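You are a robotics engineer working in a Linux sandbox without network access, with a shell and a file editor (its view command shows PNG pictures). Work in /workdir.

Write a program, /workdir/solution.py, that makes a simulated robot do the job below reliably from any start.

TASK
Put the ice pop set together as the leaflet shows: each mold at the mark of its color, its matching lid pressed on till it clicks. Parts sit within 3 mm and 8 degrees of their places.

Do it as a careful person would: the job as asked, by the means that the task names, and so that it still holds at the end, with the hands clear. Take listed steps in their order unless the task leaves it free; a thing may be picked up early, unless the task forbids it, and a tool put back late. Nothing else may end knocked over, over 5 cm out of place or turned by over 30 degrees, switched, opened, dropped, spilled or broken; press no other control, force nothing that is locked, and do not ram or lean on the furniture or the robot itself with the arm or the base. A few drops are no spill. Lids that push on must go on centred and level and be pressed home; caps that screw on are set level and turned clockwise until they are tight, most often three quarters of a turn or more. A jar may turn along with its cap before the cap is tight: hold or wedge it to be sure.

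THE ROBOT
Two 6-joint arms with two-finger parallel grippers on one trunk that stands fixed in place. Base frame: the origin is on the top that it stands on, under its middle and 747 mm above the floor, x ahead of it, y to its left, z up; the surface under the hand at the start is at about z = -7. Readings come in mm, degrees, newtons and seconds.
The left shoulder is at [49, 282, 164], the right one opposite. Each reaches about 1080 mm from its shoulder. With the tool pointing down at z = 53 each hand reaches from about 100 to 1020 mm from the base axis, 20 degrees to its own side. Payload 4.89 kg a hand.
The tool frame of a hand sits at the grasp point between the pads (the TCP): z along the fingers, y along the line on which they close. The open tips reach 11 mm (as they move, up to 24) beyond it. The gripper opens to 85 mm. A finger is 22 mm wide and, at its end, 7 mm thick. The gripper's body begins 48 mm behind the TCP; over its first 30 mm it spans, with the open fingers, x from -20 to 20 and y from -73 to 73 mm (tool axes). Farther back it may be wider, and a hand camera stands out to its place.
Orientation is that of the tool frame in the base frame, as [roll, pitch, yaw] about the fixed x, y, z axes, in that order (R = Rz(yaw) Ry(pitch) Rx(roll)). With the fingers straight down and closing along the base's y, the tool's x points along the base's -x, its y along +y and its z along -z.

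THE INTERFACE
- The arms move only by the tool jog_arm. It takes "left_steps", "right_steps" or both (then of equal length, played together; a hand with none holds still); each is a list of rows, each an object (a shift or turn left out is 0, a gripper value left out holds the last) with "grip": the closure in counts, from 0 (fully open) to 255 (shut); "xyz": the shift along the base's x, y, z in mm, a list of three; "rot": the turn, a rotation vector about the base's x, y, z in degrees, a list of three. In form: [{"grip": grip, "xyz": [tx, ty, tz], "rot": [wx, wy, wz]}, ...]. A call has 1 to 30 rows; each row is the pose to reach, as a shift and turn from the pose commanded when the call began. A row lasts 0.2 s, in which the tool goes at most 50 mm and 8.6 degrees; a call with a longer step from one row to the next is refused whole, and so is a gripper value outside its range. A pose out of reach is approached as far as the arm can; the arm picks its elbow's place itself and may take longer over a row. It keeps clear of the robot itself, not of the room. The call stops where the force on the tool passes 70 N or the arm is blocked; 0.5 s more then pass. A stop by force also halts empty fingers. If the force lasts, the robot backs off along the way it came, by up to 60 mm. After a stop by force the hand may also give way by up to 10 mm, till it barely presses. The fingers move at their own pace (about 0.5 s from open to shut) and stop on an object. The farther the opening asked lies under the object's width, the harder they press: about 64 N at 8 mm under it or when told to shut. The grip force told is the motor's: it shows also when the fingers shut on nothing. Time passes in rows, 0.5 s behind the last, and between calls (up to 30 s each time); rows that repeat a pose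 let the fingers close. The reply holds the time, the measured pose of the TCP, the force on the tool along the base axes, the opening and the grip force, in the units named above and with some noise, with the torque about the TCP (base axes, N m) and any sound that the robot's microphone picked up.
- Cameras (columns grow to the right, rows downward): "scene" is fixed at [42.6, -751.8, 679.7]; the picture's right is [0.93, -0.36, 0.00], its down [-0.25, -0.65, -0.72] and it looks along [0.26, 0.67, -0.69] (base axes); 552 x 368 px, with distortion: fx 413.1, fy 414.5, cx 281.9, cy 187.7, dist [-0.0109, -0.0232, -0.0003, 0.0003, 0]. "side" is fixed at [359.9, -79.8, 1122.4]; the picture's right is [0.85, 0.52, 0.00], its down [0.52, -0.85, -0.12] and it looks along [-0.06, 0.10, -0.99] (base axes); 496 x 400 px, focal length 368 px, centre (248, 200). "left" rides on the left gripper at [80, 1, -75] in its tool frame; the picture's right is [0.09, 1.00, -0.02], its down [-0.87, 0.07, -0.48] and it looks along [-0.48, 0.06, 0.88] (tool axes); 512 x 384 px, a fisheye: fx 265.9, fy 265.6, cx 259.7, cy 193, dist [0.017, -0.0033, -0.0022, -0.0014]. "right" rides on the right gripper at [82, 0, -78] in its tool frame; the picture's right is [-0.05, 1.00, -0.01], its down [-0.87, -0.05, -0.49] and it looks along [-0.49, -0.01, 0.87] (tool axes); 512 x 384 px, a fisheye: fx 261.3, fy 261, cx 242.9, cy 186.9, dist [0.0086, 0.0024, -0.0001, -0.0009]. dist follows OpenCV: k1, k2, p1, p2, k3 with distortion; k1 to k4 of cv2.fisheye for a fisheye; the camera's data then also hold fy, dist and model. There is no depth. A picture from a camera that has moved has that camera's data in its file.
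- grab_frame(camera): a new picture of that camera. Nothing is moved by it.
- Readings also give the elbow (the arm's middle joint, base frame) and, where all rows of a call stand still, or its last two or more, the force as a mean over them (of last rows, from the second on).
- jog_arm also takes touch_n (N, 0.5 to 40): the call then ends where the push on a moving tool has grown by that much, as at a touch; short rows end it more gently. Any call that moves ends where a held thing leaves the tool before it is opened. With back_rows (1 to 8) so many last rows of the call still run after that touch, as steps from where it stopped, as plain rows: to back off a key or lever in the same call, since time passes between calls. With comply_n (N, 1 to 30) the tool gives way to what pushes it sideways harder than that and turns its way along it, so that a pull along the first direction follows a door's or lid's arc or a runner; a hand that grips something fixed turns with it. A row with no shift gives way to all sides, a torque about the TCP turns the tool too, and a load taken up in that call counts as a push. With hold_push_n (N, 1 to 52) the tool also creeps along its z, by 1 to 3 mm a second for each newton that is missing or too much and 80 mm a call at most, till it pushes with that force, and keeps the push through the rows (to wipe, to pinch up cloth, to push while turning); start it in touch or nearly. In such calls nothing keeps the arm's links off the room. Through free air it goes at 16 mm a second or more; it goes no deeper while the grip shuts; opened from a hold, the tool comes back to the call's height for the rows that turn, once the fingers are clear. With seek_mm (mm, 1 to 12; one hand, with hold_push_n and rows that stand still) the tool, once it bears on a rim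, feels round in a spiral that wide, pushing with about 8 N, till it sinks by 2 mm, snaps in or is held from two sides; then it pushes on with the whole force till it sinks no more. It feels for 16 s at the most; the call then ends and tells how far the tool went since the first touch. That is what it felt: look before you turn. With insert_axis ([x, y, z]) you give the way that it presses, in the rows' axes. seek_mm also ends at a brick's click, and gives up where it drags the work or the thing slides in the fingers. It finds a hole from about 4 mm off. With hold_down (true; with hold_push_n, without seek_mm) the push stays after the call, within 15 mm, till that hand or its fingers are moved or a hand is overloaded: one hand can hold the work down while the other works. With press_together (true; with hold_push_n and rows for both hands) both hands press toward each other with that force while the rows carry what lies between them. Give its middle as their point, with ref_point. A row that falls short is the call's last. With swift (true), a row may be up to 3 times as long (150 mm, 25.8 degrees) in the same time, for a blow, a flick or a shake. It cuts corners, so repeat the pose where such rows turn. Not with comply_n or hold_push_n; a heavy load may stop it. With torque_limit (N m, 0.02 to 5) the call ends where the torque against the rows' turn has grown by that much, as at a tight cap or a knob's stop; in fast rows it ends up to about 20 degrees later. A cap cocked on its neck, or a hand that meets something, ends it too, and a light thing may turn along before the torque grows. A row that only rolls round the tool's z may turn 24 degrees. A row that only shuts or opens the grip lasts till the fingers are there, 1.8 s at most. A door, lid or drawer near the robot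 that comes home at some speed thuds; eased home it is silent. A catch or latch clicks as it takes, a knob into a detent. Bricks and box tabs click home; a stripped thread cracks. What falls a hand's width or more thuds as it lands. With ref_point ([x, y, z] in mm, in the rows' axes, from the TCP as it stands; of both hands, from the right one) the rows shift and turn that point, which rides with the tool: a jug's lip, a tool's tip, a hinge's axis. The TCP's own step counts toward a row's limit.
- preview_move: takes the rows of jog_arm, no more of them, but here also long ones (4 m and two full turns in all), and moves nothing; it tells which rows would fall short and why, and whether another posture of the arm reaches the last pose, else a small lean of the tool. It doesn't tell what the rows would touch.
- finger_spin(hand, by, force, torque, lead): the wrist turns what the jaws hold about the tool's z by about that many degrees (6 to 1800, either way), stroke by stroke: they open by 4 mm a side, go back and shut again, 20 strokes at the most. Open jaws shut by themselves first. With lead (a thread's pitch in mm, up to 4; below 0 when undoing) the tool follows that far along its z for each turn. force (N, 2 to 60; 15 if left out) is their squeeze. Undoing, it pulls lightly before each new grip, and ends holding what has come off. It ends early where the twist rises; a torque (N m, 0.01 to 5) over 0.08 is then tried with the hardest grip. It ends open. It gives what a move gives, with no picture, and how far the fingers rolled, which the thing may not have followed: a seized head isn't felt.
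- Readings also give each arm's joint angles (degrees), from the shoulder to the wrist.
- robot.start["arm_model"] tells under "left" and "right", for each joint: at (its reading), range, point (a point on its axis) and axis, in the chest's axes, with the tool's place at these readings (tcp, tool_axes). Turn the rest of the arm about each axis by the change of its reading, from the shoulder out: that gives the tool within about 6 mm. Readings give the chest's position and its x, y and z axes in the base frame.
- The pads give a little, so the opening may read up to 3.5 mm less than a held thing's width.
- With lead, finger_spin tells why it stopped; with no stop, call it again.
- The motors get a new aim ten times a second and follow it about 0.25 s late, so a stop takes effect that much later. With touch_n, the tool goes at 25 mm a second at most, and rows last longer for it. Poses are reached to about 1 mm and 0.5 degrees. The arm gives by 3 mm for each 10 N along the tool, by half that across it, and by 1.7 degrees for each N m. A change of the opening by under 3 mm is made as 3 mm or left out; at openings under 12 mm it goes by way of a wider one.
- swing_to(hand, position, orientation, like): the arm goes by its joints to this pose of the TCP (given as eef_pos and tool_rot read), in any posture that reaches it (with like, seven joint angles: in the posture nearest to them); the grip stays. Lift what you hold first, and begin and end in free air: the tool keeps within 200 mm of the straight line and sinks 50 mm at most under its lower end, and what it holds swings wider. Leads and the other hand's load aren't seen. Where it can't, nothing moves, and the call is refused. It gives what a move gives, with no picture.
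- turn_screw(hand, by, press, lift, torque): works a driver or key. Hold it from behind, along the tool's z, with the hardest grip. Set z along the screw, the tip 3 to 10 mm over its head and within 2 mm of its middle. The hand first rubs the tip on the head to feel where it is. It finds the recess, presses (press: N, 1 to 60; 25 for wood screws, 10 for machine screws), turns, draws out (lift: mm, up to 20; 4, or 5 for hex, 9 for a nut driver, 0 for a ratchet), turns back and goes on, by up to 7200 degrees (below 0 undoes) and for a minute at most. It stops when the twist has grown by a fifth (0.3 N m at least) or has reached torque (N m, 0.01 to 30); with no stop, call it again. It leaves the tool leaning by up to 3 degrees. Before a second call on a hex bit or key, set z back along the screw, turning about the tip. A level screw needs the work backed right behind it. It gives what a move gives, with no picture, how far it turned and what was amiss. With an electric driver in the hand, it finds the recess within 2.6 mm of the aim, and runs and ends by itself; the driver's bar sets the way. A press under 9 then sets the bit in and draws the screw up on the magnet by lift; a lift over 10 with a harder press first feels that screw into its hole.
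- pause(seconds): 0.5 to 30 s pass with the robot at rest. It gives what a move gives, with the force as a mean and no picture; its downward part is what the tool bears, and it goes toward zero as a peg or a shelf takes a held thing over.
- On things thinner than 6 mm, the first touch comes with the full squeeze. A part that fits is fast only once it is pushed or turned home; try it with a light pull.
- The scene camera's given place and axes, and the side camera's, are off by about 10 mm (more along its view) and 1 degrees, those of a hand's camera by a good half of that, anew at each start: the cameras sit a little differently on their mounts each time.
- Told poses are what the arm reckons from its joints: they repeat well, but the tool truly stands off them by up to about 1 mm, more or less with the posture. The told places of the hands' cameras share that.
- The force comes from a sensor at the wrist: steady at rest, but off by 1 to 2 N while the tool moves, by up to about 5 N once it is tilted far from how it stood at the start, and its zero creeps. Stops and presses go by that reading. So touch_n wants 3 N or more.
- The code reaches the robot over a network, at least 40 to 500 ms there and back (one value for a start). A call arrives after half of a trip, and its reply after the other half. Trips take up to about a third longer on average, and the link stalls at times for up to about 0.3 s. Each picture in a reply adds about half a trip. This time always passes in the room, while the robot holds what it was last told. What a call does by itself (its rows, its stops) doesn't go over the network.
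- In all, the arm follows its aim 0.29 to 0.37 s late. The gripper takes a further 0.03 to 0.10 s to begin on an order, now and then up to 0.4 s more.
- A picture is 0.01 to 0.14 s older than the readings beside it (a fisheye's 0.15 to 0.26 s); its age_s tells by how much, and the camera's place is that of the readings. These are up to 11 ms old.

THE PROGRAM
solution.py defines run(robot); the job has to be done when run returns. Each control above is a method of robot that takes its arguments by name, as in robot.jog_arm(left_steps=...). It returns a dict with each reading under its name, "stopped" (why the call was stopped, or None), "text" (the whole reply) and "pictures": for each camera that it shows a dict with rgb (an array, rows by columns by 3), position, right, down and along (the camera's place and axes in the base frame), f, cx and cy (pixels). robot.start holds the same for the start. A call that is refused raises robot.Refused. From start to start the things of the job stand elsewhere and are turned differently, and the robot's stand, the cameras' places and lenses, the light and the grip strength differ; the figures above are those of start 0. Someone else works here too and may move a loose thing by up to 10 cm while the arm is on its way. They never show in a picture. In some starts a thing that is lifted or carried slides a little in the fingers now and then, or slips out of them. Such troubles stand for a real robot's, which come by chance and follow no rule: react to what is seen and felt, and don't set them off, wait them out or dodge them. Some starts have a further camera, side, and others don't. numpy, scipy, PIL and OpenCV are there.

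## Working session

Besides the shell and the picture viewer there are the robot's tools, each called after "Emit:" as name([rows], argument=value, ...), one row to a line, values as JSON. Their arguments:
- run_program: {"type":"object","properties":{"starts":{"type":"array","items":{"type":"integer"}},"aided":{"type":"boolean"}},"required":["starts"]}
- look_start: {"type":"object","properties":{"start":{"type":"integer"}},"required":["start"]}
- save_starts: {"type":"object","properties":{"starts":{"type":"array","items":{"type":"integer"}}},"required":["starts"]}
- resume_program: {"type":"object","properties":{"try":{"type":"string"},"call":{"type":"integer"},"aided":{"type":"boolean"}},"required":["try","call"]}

Start 0 reads:
time: 0.0
left_eef_pos: [659.9, 235.7, 283.8]
left_tool_rot: [179.9, 0.0, -180.0]
left_wrist_force: [0.0, 0.0, 0.0]
left_moment: [0.0, 0.0, 0.0]
left_width: 85.2
left_grasp_force: 0.0
left_joint angles: [4.8, 16.9, 0.0, 79.6, 96.5, 90.1, 4.8]
left_elbow: [183.2, 403.0, 571.1]
right_eef_pos: [567.2, -308.0, 337.8]
right_tool_rot: [180.0, 0.1, -180.0]
right_wrist_force: [0.0, 0.0, 0.0]
right_moment: [0.0, 0.0, 0.0]
right_width: 85.2
right_grasp_force: 0.1
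right_joint angles: [-2.5, 1.3, 0.0, 90.1, 91.4, 90.0, -2.5]
right_elbow: [70.2, -412.9, 589.0]
chest position: [0.1, 0.1, 163.9]
chest axes: [[1.0, -0.0001, 0.0], [0.0001, 1.0, 0.0], [0.0, 0.0, 1.0]]
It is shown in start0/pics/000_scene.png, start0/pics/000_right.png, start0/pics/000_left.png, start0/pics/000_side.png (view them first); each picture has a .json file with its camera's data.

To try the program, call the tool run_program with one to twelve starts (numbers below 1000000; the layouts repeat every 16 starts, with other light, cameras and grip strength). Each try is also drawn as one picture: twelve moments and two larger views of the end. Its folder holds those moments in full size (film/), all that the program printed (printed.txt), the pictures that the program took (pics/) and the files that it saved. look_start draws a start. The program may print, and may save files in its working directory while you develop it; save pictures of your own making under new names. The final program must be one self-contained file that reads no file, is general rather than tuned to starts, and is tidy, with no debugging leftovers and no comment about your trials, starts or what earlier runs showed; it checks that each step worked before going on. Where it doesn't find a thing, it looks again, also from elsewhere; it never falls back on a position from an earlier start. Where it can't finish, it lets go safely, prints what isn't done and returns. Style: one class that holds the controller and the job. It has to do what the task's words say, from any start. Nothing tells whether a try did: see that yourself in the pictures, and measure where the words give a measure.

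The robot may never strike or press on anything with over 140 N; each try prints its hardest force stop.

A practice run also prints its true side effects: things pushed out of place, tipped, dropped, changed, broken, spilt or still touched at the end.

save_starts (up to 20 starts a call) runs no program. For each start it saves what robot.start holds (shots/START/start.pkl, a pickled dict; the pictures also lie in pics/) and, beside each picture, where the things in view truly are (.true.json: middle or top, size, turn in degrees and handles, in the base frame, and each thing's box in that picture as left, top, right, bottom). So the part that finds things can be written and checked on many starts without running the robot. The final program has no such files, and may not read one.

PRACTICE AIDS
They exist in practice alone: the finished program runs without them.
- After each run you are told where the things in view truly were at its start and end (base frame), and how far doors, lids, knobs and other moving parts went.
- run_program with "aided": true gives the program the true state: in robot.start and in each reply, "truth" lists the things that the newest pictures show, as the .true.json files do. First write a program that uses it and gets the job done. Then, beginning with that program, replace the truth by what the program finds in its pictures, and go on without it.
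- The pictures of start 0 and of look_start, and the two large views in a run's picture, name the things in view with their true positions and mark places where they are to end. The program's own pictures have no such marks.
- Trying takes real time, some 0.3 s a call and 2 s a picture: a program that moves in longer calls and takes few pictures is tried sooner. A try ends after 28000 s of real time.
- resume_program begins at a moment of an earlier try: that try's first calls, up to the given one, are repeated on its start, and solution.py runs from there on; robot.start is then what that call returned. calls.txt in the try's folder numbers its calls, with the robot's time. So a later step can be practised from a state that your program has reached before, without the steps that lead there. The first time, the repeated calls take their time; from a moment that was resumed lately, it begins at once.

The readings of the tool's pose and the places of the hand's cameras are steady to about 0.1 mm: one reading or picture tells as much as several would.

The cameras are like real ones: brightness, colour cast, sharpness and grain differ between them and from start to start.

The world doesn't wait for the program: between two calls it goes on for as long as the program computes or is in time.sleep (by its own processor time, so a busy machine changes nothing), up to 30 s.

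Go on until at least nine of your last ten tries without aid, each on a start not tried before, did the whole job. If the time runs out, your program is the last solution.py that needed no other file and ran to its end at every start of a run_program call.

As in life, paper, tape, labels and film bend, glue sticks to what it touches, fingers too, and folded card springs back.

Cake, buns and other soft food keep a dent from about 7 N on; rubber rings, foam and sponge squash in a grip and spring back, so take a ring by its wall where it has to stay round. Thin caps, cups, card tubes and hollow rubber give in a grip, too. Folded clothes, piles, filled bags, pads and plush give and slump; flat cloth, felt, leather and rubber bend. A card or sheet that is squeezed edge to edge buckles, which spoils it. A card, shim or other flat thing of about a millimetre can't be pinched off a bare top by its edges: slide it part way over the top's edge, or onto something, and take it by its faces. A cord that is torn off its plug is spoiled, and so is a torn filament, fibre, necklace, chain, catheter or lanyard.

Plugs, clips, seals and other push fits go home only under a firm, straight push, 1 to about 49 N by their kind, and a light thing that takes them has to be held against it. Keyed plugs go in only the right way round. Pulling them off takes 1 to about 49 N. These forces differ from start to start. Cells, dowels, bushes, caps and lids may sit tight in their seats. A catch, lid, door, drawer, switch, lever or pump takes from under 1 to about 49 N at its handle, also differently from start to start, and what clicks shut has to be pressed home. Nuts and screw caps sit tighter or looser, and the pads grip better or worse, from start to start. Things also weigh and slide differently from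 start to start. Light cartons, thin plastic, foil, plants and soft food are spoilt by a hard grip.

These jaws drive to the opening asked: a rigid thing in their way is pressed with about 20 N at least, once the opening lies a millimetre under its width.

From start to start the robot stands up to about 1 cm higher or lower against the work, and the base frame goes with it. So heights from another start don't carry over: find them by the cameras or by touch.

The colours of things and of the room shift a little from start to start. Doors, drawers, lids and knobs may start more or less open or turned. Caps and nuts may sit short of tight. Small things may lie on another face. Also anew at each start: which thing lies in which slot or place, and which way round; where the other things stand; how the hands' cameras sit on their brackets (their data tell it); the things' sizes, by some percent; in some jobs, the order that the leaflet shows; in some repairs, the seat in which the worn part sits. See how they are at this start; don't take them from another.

```bash
cd /workdir; ls -laR . | head -50; cat start0/pics/*.json
```

```text
.:
total 16
drwxr-xr-x  4 agent agent 4096 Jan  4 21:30 .
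drwxr-xr-x 22 root  root  4096 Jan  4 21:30 ..
drwxr-xr-x  2 agent agent 4096 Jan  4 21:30 pics
drwxr-xr-x  3 agent agent 4096 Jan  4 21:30 start0

./pics:
total 8
drwxr-xr-x 2 agent agent 4096 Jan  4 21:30 .
drwxr-xr-x 4 agent agent 4096 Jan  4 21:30 ..

./start0:
total 12
drwxr-xr-x 3 agent agent 4096 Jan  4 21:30 .
drwxr-xr-x 4 agent agent 4096 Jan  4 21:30 ..
drwxr-xr-x 2 agent agent 4096 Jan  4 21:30 pics

./start0/pics:
total 1236
drwxr-xr-x 2 agent agent   4096 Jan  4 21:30 .
drwxr-xr-x 3 agent agent   4096 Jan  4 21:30 ..
-rw-r--r-- 1 agent agent    271 Jan  1  1970 000_left.json
-rw-r--r-- 1 agent agent 273246 Jan  1  1970 000_left.png
-rw-r--r-- 1 agent agent    274 Jan  1  1970 000_right.json
-rw-r--r-- 1 agent agent 299119 Jan  1  1970 000_right.png
-rw-r--r-- 1 agent agent    271 Jan  1  1970 000_scene.json
-rw-r--r-- 1 agent agent 344973 Jan  1  1970 000_scene.png
-rw-r--r-- 1 agent agent    193 Jan  1  1970 000_side.json
-rw-r--r-- 1 agent agent 312730 Jan  1  1970 000_side.png
{"position": [580.5, 236.4, 358.5], "right": [-0.0902, 0.9958, 0.0167], "down": [0.8753, 0.0713, 0.4783], "along": [0.4751, 0.0578, -0.878], "f": 265.9, "cx": 259.7, "cy": 193.0, "fy": 265.6, "dist": [0.017, -0.0033, -0.0022, -0.0014], "model": "fisheye", "age_s": 0.221}{"position": [483.8, -307.1, 416.4], "right": [0.0522, 0.9986, 0.0124], "down": [0.8703, -0.0515, 0.4898], "along": [0.4897, -0.0148, -0.8718], "f": 261.3, "cx": 242.9, "cy": 186.9, "fy": 261.0, "dist": [0.0086, 0.0024, -0.0001, -0.0009], "model": "fisheye", "age_s": 0.252}{"position": [42.6, -751.8, 679.7], "right": [0.9347, -0.3554, 0.0], "down": [-0.2467, -0.6487, -0.72], "along": [0.2559, 0.673, -0.694], "f": 413.1, "cx": 281.9, "cy": 187.7, "fy": 414.5, "dist": [-0.0109, -0.0232, -0.0003, 0.0003, 0], "model": "radial",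 "age_s": 0.126}{"position": [359.9, -79.8, 1122.4], "right": [0.852, 0.5235, 0.0], "down": [0.5198, -0.846, -0.1188], "along": [-0.0622, 0.1013, -0.9929], "f": 368.4, "cx": 248.0, "cy": 200.0, "age_s": 0.112}
```

View /workdir/start0/pics/000_scene.png

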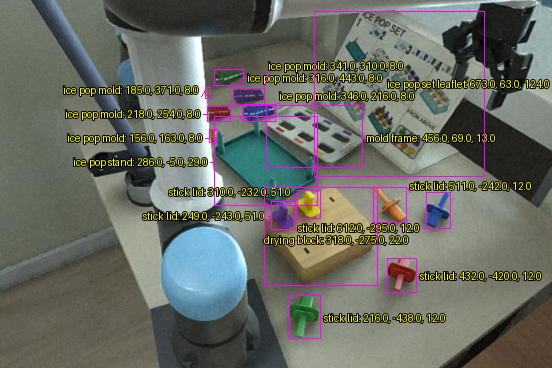

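View /workdir/start0/pics/000_right.png

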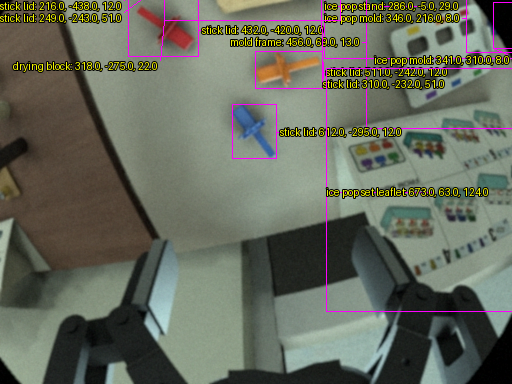

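View /workdir/start0/pics/000_left.png

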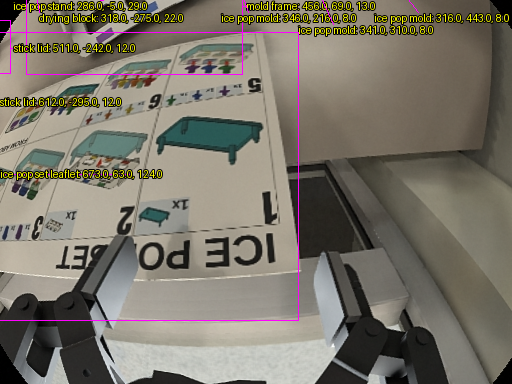

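View /workdir/start0/pics/000_side.png

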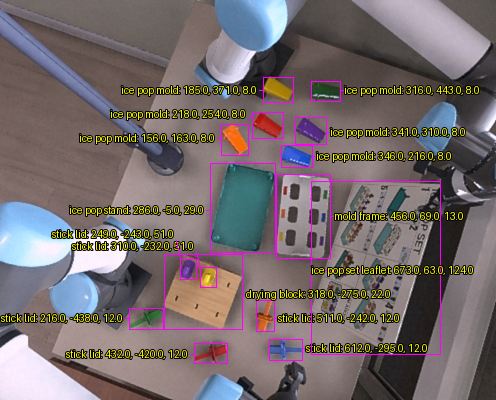

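Emit:
save_starts(starts=[0,1,2,3,4,5,6,7,8,9,10,11,12,13,14,15])

```text
shots/0: start.pkl, pics/000_scene.true.json, pics/000_right.true.json, pics/000_left.true.json, pics/000_side.true.json
shots/1: start.pkl, pics/000_scene.true.json, pics/000_right.true.json, pics/000_left.true.json, pics/000_side.true.json
shots/2: start.pkl, pics/000_scene.true.json, pics/000_right.true.json, pics/000_left.true.json, pics/000_side.true.json
shots/3: start.pkl, pics/000_scene.true.json, pics/000_right.true.json, pics/000_left.true.json, pics/000_side.true.json
shots/4: start.pkl, pics/000_scene.true.json, pics/000_right.true.json, pics/000_left.true.json, pics/000_side.true.json
shots/5: start.pkl, pics/000_scene.true.json, pics/000_right.true.json, pics/000_left.true.json, pics/000_side.true.json
shots/6: start.pkl, pics/000_scene.true.json, pics/000_right.true.json, pics/000_left.true.json, pics/000_side.true.json
shots/7: start.pkl, pics/000_scene.true.json, pics/000_right.true.json, pics/000_left.true.json, pics/000_side.true.json
shots/8: start.pkl, pics/000_scene.true.json, pics/000_right.true.json, pics/000_left.true.json, pics/000_side.true.json
shots/9: start.pkl, pics/000_scene.true.json, pics/000_right.true.json, pics/000_left.true.json, pics/000_side.true.json
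shots/10: start.pkl, pics/000_scene.true.json, pics/000_right.true.json, pics/000_left.true.json, pics/000_side.true.json
shots/11: start.pkl, pics/000_scene.true.json, pics/000_right.true.json, pics/000_left.true.json, pics/000_side.true.json
shots/12: start.pkl, pics/000_scene.true.json, pics/000_right.true.json, pics/000_left.true.json, pics/000_side.true.json
shots/13: start.pkl, pics/000_scene.true.json, pics/000_right.true.json, pics/000_left.true.json, pics/000_side.true.json
shots/14: start.pkl, pics/000_scene.true.json, pics/000_right.true.json, pics/000_left.true.json, pics/000_side.true.json
shots/15: start.pkl, pics/000_scene.true.json, pics/000_right.true.json, pics/000_left.true.json, pics/000_side.true.json
```

```bash
cd /workdir; nproc; free -g; python3 -c "import cv2, numpy, scipy; print(cv2.__version__, numpy.__version__, scipy.__version__)"; pip list 2>/dev/null | head -60; python3 --version
```

```text
2
               total        used        free      shared  buff/cache   available
Mem:               3           0           3           0           0           3
Swap:              0           0           0
4.12.0 2.3.5 1.16.1
Python 3.13.15
```

```bash
cd /workdir; ls shots/0 shots/0/pics; cat shots/0/pics/000_side.true.json; echo; python3 -c "
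import pickle
s=pickle.load(open('shots/0/start.pkl','rb'))
for k,v in s.items():
    if k=='pictures':
        for c,p in v.items(): print(c,{a:(b if a!='rgb' else b.shape) for a,b in p.items()})
    else: print(k,':',v)
"
```

```text
shots/0:
pics
start.pkl

shots/0/pics:
000_left.json
000_left.png
000_left.true.json
000_right.json
000_right.png
000_right.true.json
000_scene.json
000_scene.png
000_scene.true.json
000_side.json
000_side.png
000_side.true.json
{"time_s": 0.0, "things": [{"name": "ice pop stand", "centre": [286.0, -5.0, 29.0], "size": [254.0, 153.0, 72.0], "yaw": -71.0, "tilt": 0, "foot_top_z": [-7.0, 65.0], "box": [210, 163, 275, 252]}, {"name": "mold frame", "centre": [456.0, 69.0, 13.0], "size": [244.0, 143.0, 40.0], "yaw": -64.0, "tilt": 0, "foot_top_z": [-7.0, 33.0], "box": [276, 174, 330, 258]}, {"name": "ice pop mold", "centre": [218.0, 254.0, 8.0], "size": [56.0, 36.0, 87.0], "yaw": -89.0, "tilt": 84, "foot_top_z": [-15.0, 31.0], "box": [252, 112, 283, 138]}, {"name": "ice pop mold", "centre": [156.0, 163.0, 8.0], "size": [56.0, 36.0, 87.0], "yaw": -113.0, "tilt": 84, "foot_top_z": [-15.0, 31.0], "box": [221, 124, 248, 155]}, {"name": "ice pop mold", "centre": [185.0, 371.0, 8.0], "size": [56.0, 36.0, 87.0], "yaw": -84.0, "tilt": 84, "foot_top_z": [-15.0, 31.0], "box": [263, 77, 293, 102]}, {"name": "ice pop mold", "centre": [316.0, 443.0, 8.0], "size": [56.0, 36.0, 87.0], "yaw": -63.0, "tilt": 84, "foot_top_z": [-15.0, 31.0], "box": [311, 81, 340, 101]}, {"name": "ice pop mold", "centre": [346.0, 216.0, 8.0], "size": [56.0, 36.0, 87.0], "yaw": -77.0, "tilt": 84, "foot_top_z": [-15.0, 31.0], "box": [281, 145, 312, 167]}, {"name": "ice pop mold", "centre": [341.0, 310.0, 8.0], "size": [56.0, 36.0, 87.0], "yaw": -90.0, "tilt": 84, "foot_top_z": [-15.0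, 31.0], "box": [295, 117, 326, 144]}, {"name": "stick lid", "centre": [432.0, -420.0, 12.0], "size": [54.0, 34.0, 98.0], "yaw": 136.0, "tilt": 106, "foot_top_z": [-18.0, 42.0], "box": [194, 343, 227, 363]}, {"name": "stick lid", "centre": [511.0, -242.0, 12.0], "size": [54.0, 34.0, 98.0], "yaw": 16.0, "tilt": 106, "foot_top_z": [-18.0, 42.0], "box": [256, 300, 274, 331]}, {"name": "stick lid", "centre": [310.0, -232.0, 51.0], "size": [54.0, 34.0, 98.0], "yaw": 101.0, "tilt": 0, "foot_top_z": [2.0, 100.0], "box": [200, 267, 216, 287]}, {"name": "stick lid", "centre": [216.0, -438.0, 12.0], "size": [54.0, 34.0, 98.0], "yaw": 147.0, "tilt": 106, "foot_top_z": [-18.0, 42.0], "box": [129, 308, 163, 329]}, {"name": "stick lid", "centre": [612.0, -295.0, 12.0], "size": [54.0, 34.0, 98.0], "yaw": -55.0, "tilt": 106, "foot_top_z": [-18.0, 42.0], "box": [269, 339, 302, 360]}, {"name": "stick lid", "centre": [249.0, -243.0, 51.0], "size": [54.0, 34.0, 98.0], "yaw": 101.0, "tilt": 0, "foot_top_z": [2.0, 100.0], "box": [180, 259, 196, 279]}, {"name": "ice pop set leaflet", "centre": [673.0, 63.0, 124.0], "size": [416.0, 191.0, 262.0], "yaw": -78.0, "tilt": 0, "foot_top_z": [-7.0, 255.0], "box": [311, 181, 440, 354]}, {"name": "drying block", "centre": [318.0, -275.0, 22.0], "size": [157.0, 181.0, 58.0], "yaw": -79.0, "tilt": 0, "foot_top_z": [-7.0, 51.0], "box": [164, 254, 242, 329]}]}
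stopped : None
text : time: 0.0
left_eef_pos: [659.9, 235.7, 283.8]
left_tool_rot: [179.9, 0.0, -180.0]
left_wrist_force: [0.0, 0.0, 0.0]
left_moment: [0.0, 0.0, 0.0]
left_width: 85.2
left_grasp_force: 0.0
left_joint angles: [4.8, 16.9, 0.0, 79.6, 96.5, 90.1, 4.8]
left_elbow: [183.2, 403.0, 571.1]
right_eef_pos: [567.2, -308.0, 337.8]
right_tool_rot: [180.0, 0.1, -180.0]
right_wrist_force: [0.0, 0.0, 0.0]
right_moment: [0.0, 0.0, 0.0]
right_width: 85.2
right_grasp_force: 0.1
right_joint angles: [-2.5, 1.3, 0.0, 90.1, 91.4, 90.0, -2.5]
right_elbow: [70.2, -412.9, 589.0]
chest position: [0.1, 0.1, 163.9]
chest axes: [[1.0, -0.0001, 0.0], [0.0001, 1.0, 0.0], [0.0, 0.0, 1.0]]
time : 0.0
left_eef_pos : [659.9, 235.7, 283.8]
left_tool_rot : [179.9, 0.0, -180.0]
left_wrist_force : [0.0, 0.0, 0.0]
left_moment : [0.0, 0.0, 0.0]
left_width : 85.2
left_grasp_force : 0.0
left_joint angles : [4.8, 16.9, 0.0, 79.6, 96.5, 90.1, 4.8]
left_elbow : [183.2, 403.0, 571.1]
right_eef_pos : [567.2, -308.0, 337.8]
right_tool_rot : [180.0, 0.1, -180.0]
right_wrist_force : [0.0, 0.0, 0.0]
right_moment : [0.0, 0.0, 0.0]
right_width : 85.2
right_grasp_force : 0.1
right_joint angles : [-2.5, 1.3, 0.0, 90.1, 91.4, 90.0, -2.5]
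right_elbow : [70.2, -412.9, 589.0]
chest position : [0.1, 0.1, 163.9]
chest axes : [[1.0, -0.0001, 0.0], [0.0001, 1.0, 0.0], [0.0, 0.0, 1.0]]
scene {'position': array([  42.6, -751.8,  679.7]), 'right': array([ 0.9347, -0.3554,  0.    ]), 'down': array([-0.2467, -0.6487, -0.72  ]), 'along': array([ 0.2559,  0.673 , -0.694 ]), 'f': 413.1, 'cx': 281.9, 'cy': 187.7, 'fy': 414.5, 'dist': array([-0.0109, -0.0232, -0.0003,  0.0003,  0.    ]), 'model': 'radial', 'age_s': 0.126, 'rgb': (368, 552, 3)}
right {'position': array([ 483.8, -307.1,  416.4]), 'right': array([0.0522, 0.9986, 0.0124]), 'down': array([ 0.8703, -0.0515,  0.4898]), 'along': array([ 0.4897, -0.0148, -0.8718]), 'f': 261.3, 'cx': 242.9, 'cy': 186.9, 'fy': 261.0, 'dist': array([ 0.0086,  0.0024, -0.0001, -0.0009]), 'model': 'fisheye', 'age_s': 0.252, 'rgb': (384, 512, 3)}
left {'position': array([580.5, 236.4, 358.5]), 'right': array([-0.0902,  0.9958,  0.0167]), 'down': array([0.8753, 0.0713, 0.4783]), 'along': array([ 0.4751,  0.0578, -0.878 ]), 'f': 265.9, 'cx': 259.7, 'cy': 193.0, 'fy': 265.6, 'dist': array([ 0.017 , -0.0033, -0.0022, -0.0014]), 'model': 'fisheye', 'age_s': 0.221, 'rgb': (384, 512, 3)}
side {'position': array([ 359.9,  -79.8, 1122.4]), 'right': array([0.852 , 0.5235, 0.    ]), 'down': array([ 0.5198, -0.846 , -0.1188]), 'along': array([-0.0622,  0.1013, -0.9929]), 'f': 368.4, 'cx': 248.0, 'cy': 200.0, 'age_s': 0.112, 'rgb': (400, 496, 3)}
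arm_model : {'left': {'at': [4.79, 16.94, 0.0, 79.57, 96.48, 90.07, 4.8], 'range': [[-170.0, 170.0], [-95.0, 112.0], [0.0, 0.0], [2.0, 164.0], [-66.0, 273.0], [-170.0, 170.0], [-175.0, 175.0]], 'point': [[60.0, 420.0, 0.0], [48.5, 282.5, 0.0], [48.5, 282.5, 0.0], [182.8, 402.7, 406.6], [571.0, 370.2, 362.1], [560.3, 243.6, 362.1], [659.9, 235.4, 262.0]], 'axis': [[0.0, 0.0, -1.0], [0.0835, 0.9965, 0.0], [0.0, 0.0, 0.0], [0.0835, 0.9965, 0.0], [-0.0835, -0.9965, 0.0], [0.9965, -0.0835, -0.0007], [0.0006, -0.0012, 1.0]], 'slides': [False, False, False, False, False, False, False], 'tcp': [659.9, 235.6, 120.0], 'tool_axes': [[-1.0, -0.0002, 0.0006], [-0.0002, 1.0, 0.0012], [-0.0006, 0.0012, -1.0]]}, 'right': {'at': [-2.5, 1.3, 0.0, 90.06, 91.41, 89.97, -2.49], 'range': [[-170.0, 170.0], [-95.0, 112.0], [0.0, 0.0], [2.0, 164.0], [-66.0, 273.0], [-170.0, 170.0], [-175.0, 175.0]], 'point': [[60.0, -420.0, 0.0], [66.0, -282.1, 0.0], [66.0, -282.1, 0.0], [69.9, -413.4, 424.9], [461.4, -430.5, 415.6], [467.0, -303.7, 415.6], [567.0, -308.0, 315.7]], 'axis': [[0.0, 0.0, 1.0], [0.0437, 0.999, 0.0], [0.0, 0.0, 0.0], [0.0437, 0.999, 0.0], [-0.0437, -0.999, 0.0], [-0.999, 0.0437, -0.0009], [0.0009, 0.0004, -1.0]], 'slides': [False, False, False, False, False, False, False], 'tcp': [567.1, -307.9, 173.7], 'tool_axes': [[-1.0, 0.0002, -0.0009], [0.0002, 1.0, 0.0004], [0.0009, 0.0004, -1.0]]}}
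```

```bash
cd /workdir; mkdir -p v; cat > mont.py <<'E'
import cv2,sys,numpy as np
def mont(ims,cols,s=1):
    h=max(i.shape[0] for i in ims);w=max(i.shape[1] for i in ims)
    rows=-(-len(ims)//cols)
    o=np.zeros((rows*h,cols*w,3),np.uint8)
    for k,i in enumerate(ims):
        o[k//cols*h:k//cols*h+i.shape[0],k%cols*w:k%cols*w+i.shape[1]]=i
    if s!=1:o=cv2.resize(o,None,fx=s,fy=s,interpolation=cv2.INTER_CUBIC if s>1 else cv2.INTER_AREA)
    return o
if __name__=='__main__':
    out,cols,s=sys.argv[1],int(sys.argv[2]),float(sys.argv[3])
    cv2.imwrite(out,mont([cv2.imread(f) for f in sys.argv[4:]],cols,s))
E
python3 mont.py v/side_a.png 4 1 shots/{0,1,2,3,4,5,6,7}/pics/000_side.png
python3 mont.py v/side_b.png 4 1 shots/{8,9,10,11,12,13,14,15}/pics/000_side.png
python3 mont.py v/scene_a.png 3 1 shots/{0,1,2,3,4,5,6,7,8}/pics/000_scene.png
```

```text
(no output)
```

View /workdir/v/side_a.png

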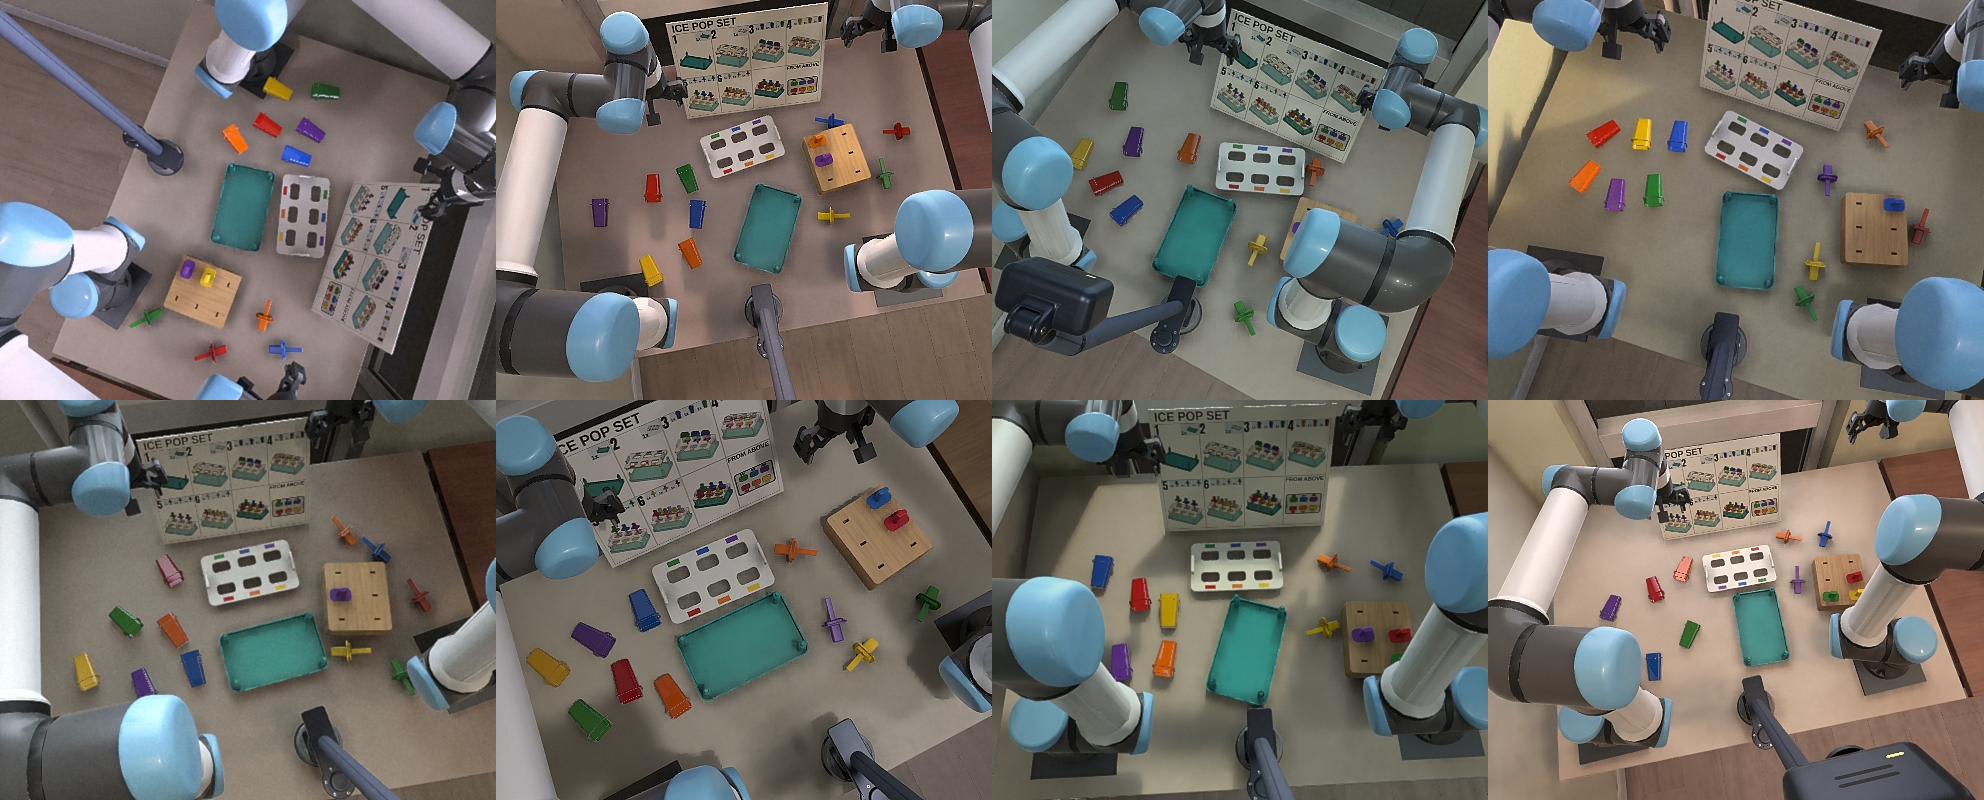

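View /workdir/v/side_b.png

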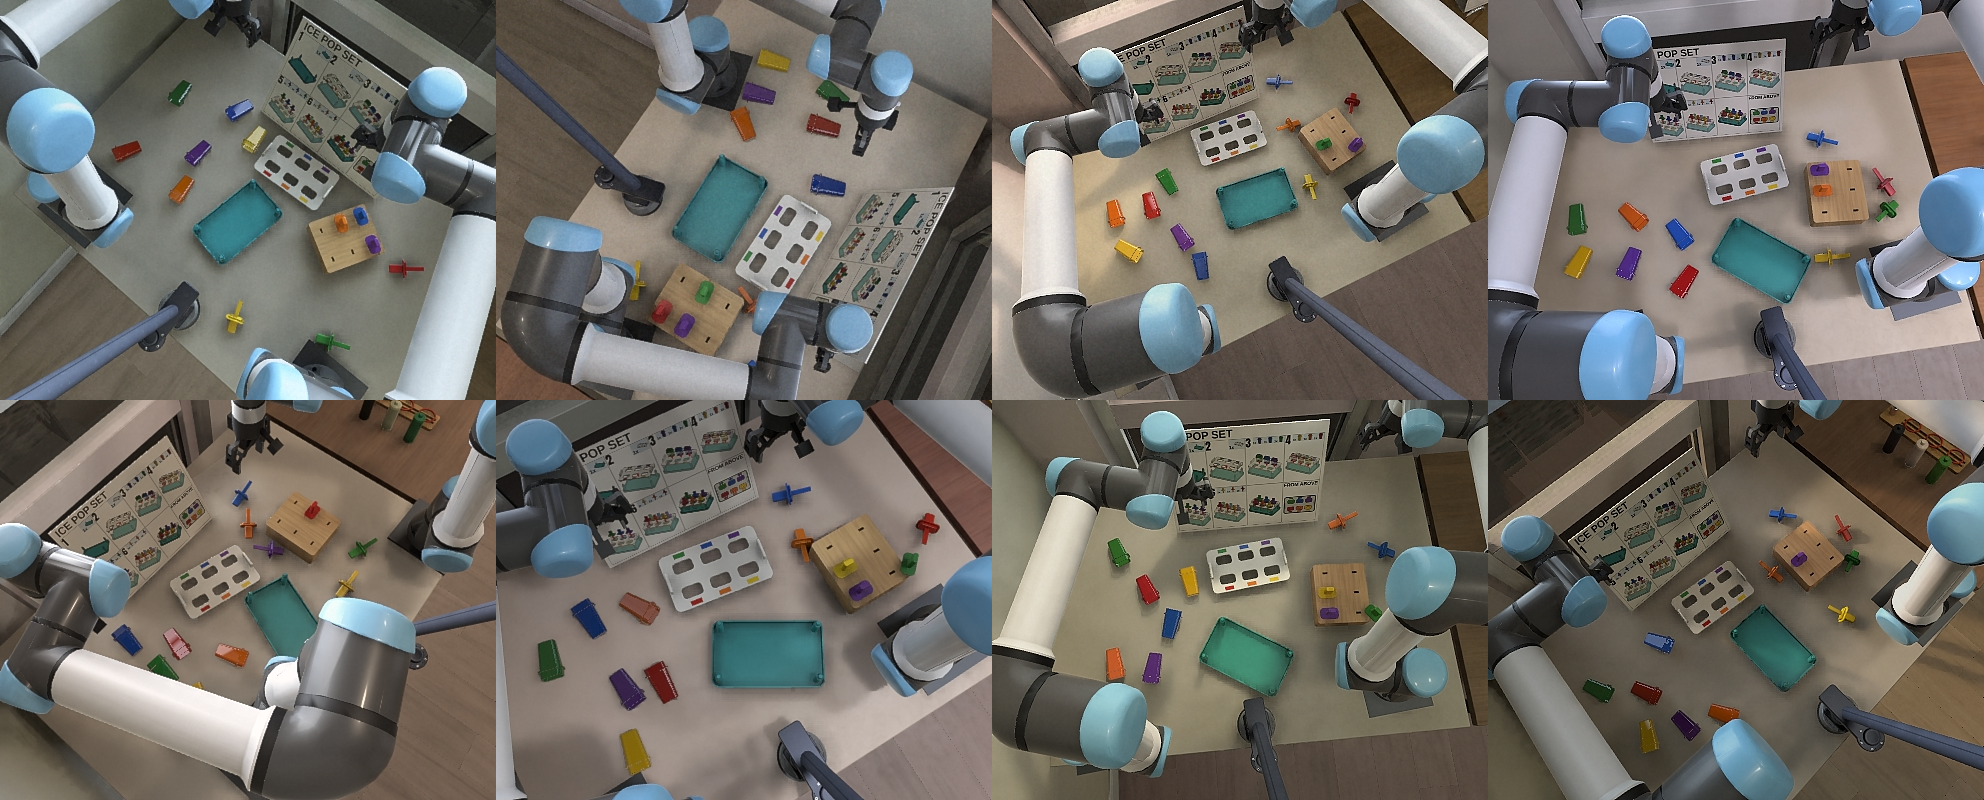

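View /workdir/v/scene_a.png

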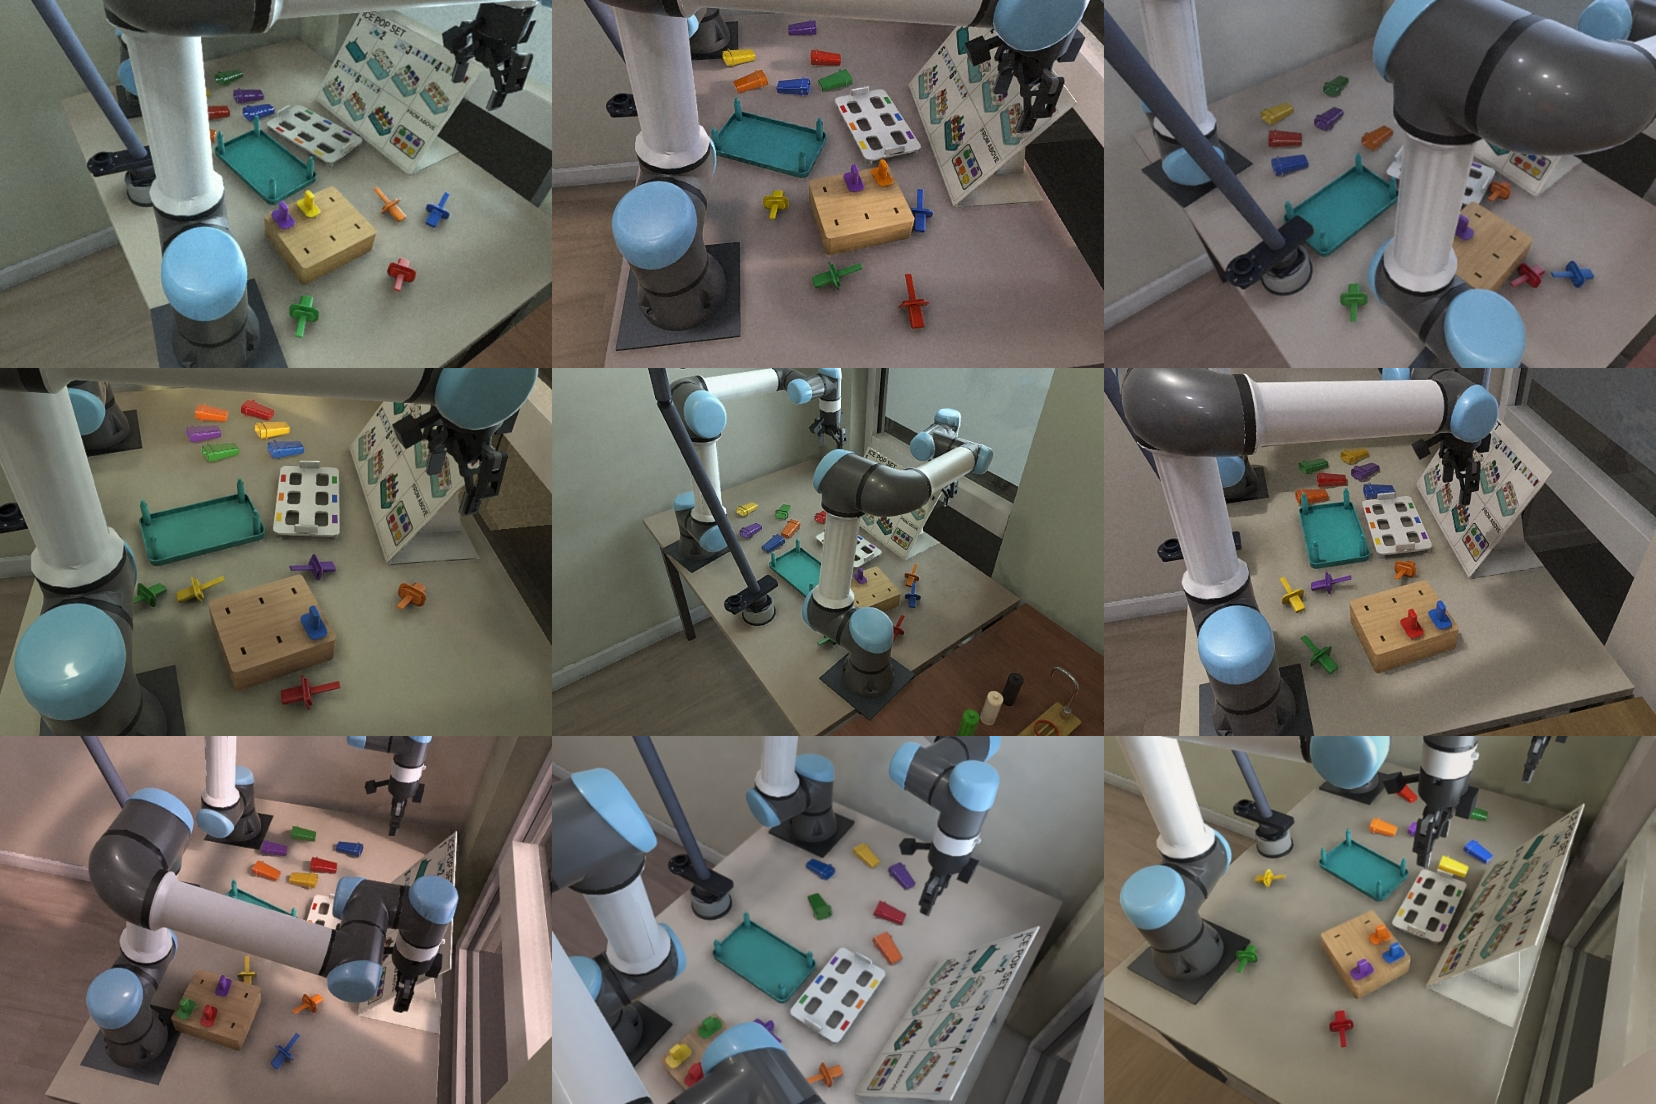

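```bash
cd /workdir; cat > truth.py <<'E'
import json,glob,pickle
def things(s):
    out={}
    for f in glob.glob(f'/workdir/shots/{s}/pics/*.true.json'):
        for t in json.load(open(f))['things']:
            out[(t['name'],tuple(t['centre']))]=t
    return sorted(out.values(),key=lambda t:t['name'])
E
python3 -c "
from truth import *
for s in range(16):
    st=pickle.load(open(f'shots/{s}/start.pkl','rb'))
    T=things(s)
    print('==',s,st['left_eef_pos'],st['right_eef_pos'],st['chest position'], st['arm_model']['left']['point'][0], 'table',min(t['foot_top_z'][0] for t in T if 'stand' in t['name']))
    last=None
    for t in T:
        if t['name']!=last: print('\n' if last else '',t['name'][-6:],[int(x) for x in t['size']],end=': ')
        last=t['name']
        print('(%d,%d,%d y%d t%d)'%(*t['centre'],t['yaw'],t['tilt']),end='')
    print()
"
```

```text
== 0 [659.9, 235.7, 283.8] [567.2, -308.0, 337.8] [0.1, 0.1, 163.9] [60.0, 420.0, 0.0] table -7.0
  block [157, 181, 58]: (318,-275,22 y-79 t0)
 p mold [56, 36, 87]: (218,254,8 y-89 t84)(156,163,8 y-113 t84)(185,371,8 y-84 t84)(316,443,8 y-63 t84)(346,216,8 y-77 t84)(341,310,8 y-90 t84)
 eaflet [416, 191, 262]: (673,63,124 y-78 t0)
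  stand [254, 153, 72]: (286,-5,29 y-71 t0)
  frame [244, 143, 40]: (456,69,13 y-64 t0)
 ck lid [54, 34, 98]: (432,-420,12 y136 t106)(511,-242,12 y16 t106)(310,-232,51 y101 t0)(216,-438,12 y147 t106)(612,-295,12 y-55 t106)(249,-243,51 y101 t0)
== 1 [533.3, 175.0, 288.5] [606.1, -341.1, 312.2] [0.1, -0.0, 163.9] [60.0, 420.0, 0.0] table -5.0
  block [152, 175, 56]: (402,-285,23 y-82 t0)
 p mold [54, 35, 84]: (405,271,9 y-95 t84)(191,183,9 y107 t84)(164,306,9 y-71 t84)(415,163,9 y104 t84)(304,151,9 y76 t84)(354,435,9 y84 t84)
 eaflet [425, 195, 268]: (706,-73,129 y-91 t0)
  stand [245, 148, 70]: (230,-51,29 y154 t0)
  frame [235, 138, 39]: (491,-16,14 y-79 t0)
 ck lid [52, 33, 94]: (463,-492,13 y-1 t106)(456,-235,51 y-77 t0)(234,-248,13 y170 t106)(338,-426,13 y-83 t106)(527,-295,13 y-14 t106)(396,-243,51 y98 t0)
== 2 [552.9, 95.4, 333.0] [575.0, -337.3, 248.3] [-0.1, 0.1, 164.1] [60.0, 420.0, 0.0] table -4.0
  block [158, 183, 59]: (294,-282,25 y-92 t0)
 p mold [57, 37, 87]: (272,322,11 y-133 t84)(447,137,11 y-88 t84)(334,425,11 y-90 t84)(543,395,11 y-74 t84)(216,236,11 y-115 t84)(417,296,11 y-79 t84)
 eaflet [429, 197, 271]: (667,-95,131 y-97 t0)
  stand [256, 154, 73]: (205,33,32 y-3 t0)
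  frame [246, 144, 41]: (448,-75,16 y-77 t0)
 ck lid [55, 35, 98]: (318,-392,15 y77 t106)(485,-221,15 y-86 t106)(217,-135,15 y-95 t106)(37,-164,15 y133 t106)(385,-458,15 y53 t106)(295,-237,54 y88 t0)
== 3 [543.0, 247.7, 341.9] [573.5, -336.1, 276.9] [0.0, 0.0, 164.0] [60.0, 420.0, 0.0] table -3.0
  block [146, 168, 54]: (320,-317,24 y-85 t0)
 p mold [52, 34, 80]: (473,391,11 y-131 t84)(352,412,11 y-113 t84)(487,292,11 y-85 t84)(342,233,11 y-80 t84)(495,197,11 y-88 t84)(316,325,11 y-84 t84)
 eaflet [392, 180, 247]: (699,-39,121 y-101 t0)
  stand [236, 142, 67]: (253,-18,31 y-176 t0)
  frame [226, 133, 37]: (486,-1,16 y-110 t0)
 ck lid [50, 32, 91]: (350,-436,15 y-101 t106)(574,-310,15 y127 t106)(224,-188,15 y-89 t106)(124,-179,15 y123 t106)(381,-353,51 y95 t0)(432,-196,15 y92 t106)
== 4 [565.1, 218.2, 308.4] [596.2, -234.5, 275.7] [0.0, 0.0, 164.0] [60.0, 420.0, 0.0] table -4.0
  block [153, 177, 57]: (293,-214,24 y-108 t0)
 p mold [55, 35, 84]: (528,213,10 y-77 t84)(366,246,10 y107 t84)(339,478,10 y-84 t84)(431,356,10 y-59 t84)(257,224,10 y89 t84)(256,352,10 y-83 t84)
 eaflet [401, 184, 253]: (666,-6,122 y-100 t0)
  stand [247, 149, 70]: (235,27,31 y86 t0)
  frame [238, 139, 39]: (453,14,15 y-96 t0)
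 ck lid [53, 33, 95]: (253,-376,14 y-75 t106)(484,-265,14 y-69 t106)(173,-154,14 y160 t106)(72,-250,14 y89 t106)(406,-324,14 y-55 t106)(306,-173,52 y72 t0)
== 5 [575.8, 252.6, 287.8] [522.1, -203.3, 292.8] [-0.1, -0.1, 163.8] [60.0, 420.0, 0.0] table 0.0
  block [162, 187, 60]: (387,-301,30 y-84 t0)
 p mold [58, 37, 89]: (359,349,16 y-95 t84)(285,274,16 y-84 t84)(468,489,16 y-63 t84)(321,452,16 y-67 t84)(486,248,16 y-92 t84)(478,376,16 y-56 t84)
 eaflet [448, 205, 283]: (707,44,141 y-92 t0)
  stand [262, 158, 74]: (310,87,37 y-92 t0)
  frame [252, 148, 42]: (483,72,21 y-94 t0)
 ck lid [56, 35, 101]: (392,-347,60 y96 t0)(447,-123,20 y140 t106)(168,-133,20 y17 t106)(199,-324,20 y30 t106)(456,-339,60 y96 t0)(266,-118,20 y-102 t106)
== 6 [583.9, 251.8, 262.7] [653.1, -281.6, 262.9] [-0.1, -0.0, 163.9] [60.0, 420.0, 0.0] table 0.0
 p mold [56, 36, 86]: (393,286,15 y-83 t84)(218,215,15 y-101 t84)(342,210,15 y88 t84)(293,423,15 y-84 t84)(460,392,15 y81 t84)(214,326,15 y-82 t84)
 eaflet [447, 205, 282]: (687,3,141 y-90 t0)
  stand [252, 152, 71]: (231,14,35 y162 t0)
  frame [242, 142, 40]: (462,32,20 y-91 t0)
 ck lid [54, 34, 97]: (232,-349,57 y94 t0)(454,-231,18 y143 t106)(273,-177,18 y18 t106)(171,-344,57 y-101 t0)(431,-366,18 y-25 t106)(239,-261,57 y-87 t0)
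== 7 [544.7, 133.3, 245.2] [641.1, -476.0, 275.0] [0.0, -0.1, 164.1] [60.0, 420.0, 0.0] table -10.0
  block [146, 169, 54]: (313,-351,17 y-100 t0)
 p mold [53, 34, 81]: (430,232,4 y-82 t84)(479,125,4 y-120 t84)(272,392,4 y-110 t84)(254,150,4 y55 t84)(180,271,4 y82 t84)(397,375,4 y-118 t84)
 eaflet [411, 188, 259]: (687,-35,120 y-92 t0)
  stand [237, 143, 67]: (231,-71,24 y-3 t0)
  frame [227, 133, 38]: (438,-52,9 y88 t0)
 ck lid [51, 32, 91]: (306,-392,44 y-90 t0)(512,-243,8 y147 t106)(248,-382,44 y80 t0)(262,-301,44 y74 t0)(495,-367,8 y-120 t106)(355,-227,8 y-102 t106)
== 8 [627.4, 298.9, 262.9] [535.8, -166.6, 328.0] [-0.1, 0.2, 163.9] [60.0, 420.0, 0.0] table -9.0
  block [146, 169, 54]: (435,-239,18 y-122 t0)
 p mold [53, 34, 81]: (250,427,5 y-114 t84)(264,218,5 y-82 t84)(521,149,5 y-85 t84)(499,428,5 y-81 t84)(568,245,5 y-108 t84)(380,254,5 y-91 t84)
 eaflet [442, 203, 279]: (703,-27,131 y-92 t0)
  stand [236, 143, 67]: (289,29,25 y-12 t0)
  frame [227, 133, 38]: (514,-13,10 y-89 t0)
 ck lid [51, 32, 91]: (477,-423,9 y-144 t106)(457,-204,45 y53 t0)(82,-131,9 y-71 t106)(191,-376,9 y-158 t106)(506,-235,45 y58 t0)(463,-305,45 y-122 t0)
== 9 [511.1, 231.9, 287.5] [555.9, -234.0, 271.2] [0.0, -0.1, 164.1] [60.0, 420.0, 0.0] table -5.0
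  block [168, 194, 63]: (247,-252,27 y-103 t0)
 p mold [60, 39, 93]: (424,352,12 y-87 t84)(203,288,12 y-140 t84)(226,512,12 y-87 t84)(424,459,12 y-111 t84)(484,182,12 y-83 t84)(216,394,12 y-85 t84)
 eaflet [444, 203, 280]: (639,-32,136 y-103 t0)
  stand [272, 164, 77]: (218,31,34 y77 t0)
  frame [261, 153, 43]: (415,-19,17 y75 t0)
 ck lid [58, 37, 105]: (172,-283,57 y-103 t0)(378,-190,16 y57 t106)(68,-226,16 y10 t106)(258,-205,57 y84 t0)(411,-374,16 y154 t106)(237,-298,57 y77 t0)
== 10 [540.2, 152.9, 237.0] [575.0, -246.4, 294.8] [-0.0, 0.0, 163.9] [60.0, 420.0, 0.0] table -10.0
  block [147, 169, 55]: (309,-367,18 y-86 t0)
 p mold [53, 34, 81]: (418,242,5 y-102 t84)(451,350,5 y-101 t84)(325,365,5 y-59 t84)(457,161,5 y91 t84)(172,195,5 y70 t84)(280,204,5 y-85 t84)
 eaflet [421, 193, 266]: (689,-54,123 y-96 t0)
  stand [237, 143, 67]: (269,-60,24 y-102 t0)
  frame [227, 133, 38]: (492,-84,9 y-100 t0)
 ck lid [51, 32, 91]: (392,-509,8 y44 t106)(429,-278,8 y-5 t106)(213,-229,8 y71 t106)(306,-326,44 y83 t0)(583,-338,8 y136 t106)(254,-412,44 y-73 t0)
== 11 [540.4, 151.4, 284.4] [615.2, -304.2, 313.4] [0.0, 0.0, 163.9] [60.0, 420.0, 0.0] table -3.0
  block [153, 176, 57]: (331,-274,26 y-101 t0)
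 p mold [55, 35, 84]: (201,195,12 y-136 t84)(417,299,12 y-57 t84)(326,463,12 y-126 t84)(448,453,12 y-94 t84)(333,183,12 y-67 t84)(287,331,12 y-122 t84)
 eaflet [395, 181, 249]: (688,-10,122 y-99 t0)
  stand [247, 149, 70]: (204,-20,32 y-134 t0)
  frame [237, 139, 39]: (458,-41,17 y-90 t0)
 ck lid [53, 33, 95]: (332,-426,16 y-66 t106)(339,-232,53 y-101 t0)(161,-210,16 y169 t106)(245,-403,16 y-154 t106)(504,-297,16 y141 t106)(399,-243,53 y78 t0)
== 12 [515.8, 449.2, 292.7] [550.4, -107.0, 246.7] [0.1, -0.2, 164.3] [60.0, 420.0, 0.0] table -9.0
  block [154, 178, 57]: (379,-167,20 y-88 t0)
 p mold [55, 36, 85]: (426,351,6 y-103 t84)(287,276,6 y-71 t84)(274,425,6 y62 t84)(397,429,6 y85 t84)(533,433,6 y84 t84)(280,534,6 y82 t84)
 eaflet [401, 184, 253]: (720,173,118 y-90 t0)
  stand [249, 150, 71]: (231,102,27 y-20 t0)
  frame [239, 140, 40]: (469,139,11 y-107 t0)
 ck lid [53, 34, 96]: (380,-210,48 y92 t0)(521,-75,10 y-138 t106)(162,-104,10 y-178 t106)(196,-236,10 y159 t106)(608,-150,10 y-175 t106)(415,-43,10 y-52 t106)
== 13 [546.1, 127.2, 317.4] [558.7, -271.4, 261.1] [-0.1, -0.0, 164.0] [60.0, 420.0, 0.0] table -4.0
  block [162, 187, 60]: (302,-359,26 y-91 t0)
 p mold [58, 37, 89]: (303,186,12 y87 t84)(489,147,12 y-62 t84)(204,311,12 y-98 t84)(487,384,12 y-104 t84)(524,260,12 y94 t84)(335,262,12 y-84 t84)
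 eaflet [419, 192, 265]: (700,-55,129 y-94 t0)
  stand [262, 158, 74]: (233,-58,33 y-121 t0)
  frame [252, 148, 42]: (478,-61,17 y-99 t0)
 ck lid [56, 35, 101]: (290,-565,16 y38 t106)(416,-275,16 y67 t106)(303,-314,56 y89 t0)(233,-447,56 y-49 t3)(550,-329,16 y156 t106)(238,-313,56 y89 t0)
== 14 [554.2, 84.7, 299.8] [663.0, -458.6, 250.9] [-0.1, -0.1, 163.9] [60.0, 420.0, 0.0] table -2.0
  block [155, 178, 58]: (322,-316,27 y-98 t0)
 p mold [56, 36, 85]: (450,253,13 y-72 t84)(244,375,13 y-86 t84)(448,121,13 y94 t84)(585,326,13 y-73 t84)(329,196,13 y67 t84)(210,266,13 y-107 t84)
 eaflet [451, 207, 285]: (701,-98,141 y-95 t0)
  stand [250, 151, 71]: (194,-8,34 y53 t0)
  frame [240, 141, 40]: (468,-64,18 y-89 t0)
 ck lid [54, 34, 96]: (336,-543,17 y22 t106)(561,-389,17 y-168 t106)(328,-273,55 y82 t0)(244,-390,55 y-147 t2)(444,-483,17 y-28 t106)(267,-264,55 y82 t0)
== 15 [604.4, 280.8, 286.4] [624.7, -305.9, 296.1] [0.1, 0.1, 164.2] [60.0, 420.0, 0.0] table -1.0
  block [146, 168, 54]: (386,-271,26 y-93 t0)
 p mold [52, 34, 80]: (403,356,13 y-65 t84)(212,234,13 y-60 t84)(309,423,13 y-117 t84)(500,452,13 y-66 t84)(490,239,13 y-62 t84)(262,330,13 y-85 t84)
 eaflet [412, 189, 260]: (718,36,129 y-90 t0)
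  stand [235, 142, 67]: (254,4,32 y0 t0)
  frame [226, 133, 37]: (488,29,17 y-95 t0)
 ck lid [50, 32, 91]: (380,-430,16 y-103 t106)(428,-157,16 y-80 t106)(189,-217,16 y-67 t106)(282,-364,16 y18 t106)(543,-322,16 y120 t106)(388,-230,52 y87 t0)
```

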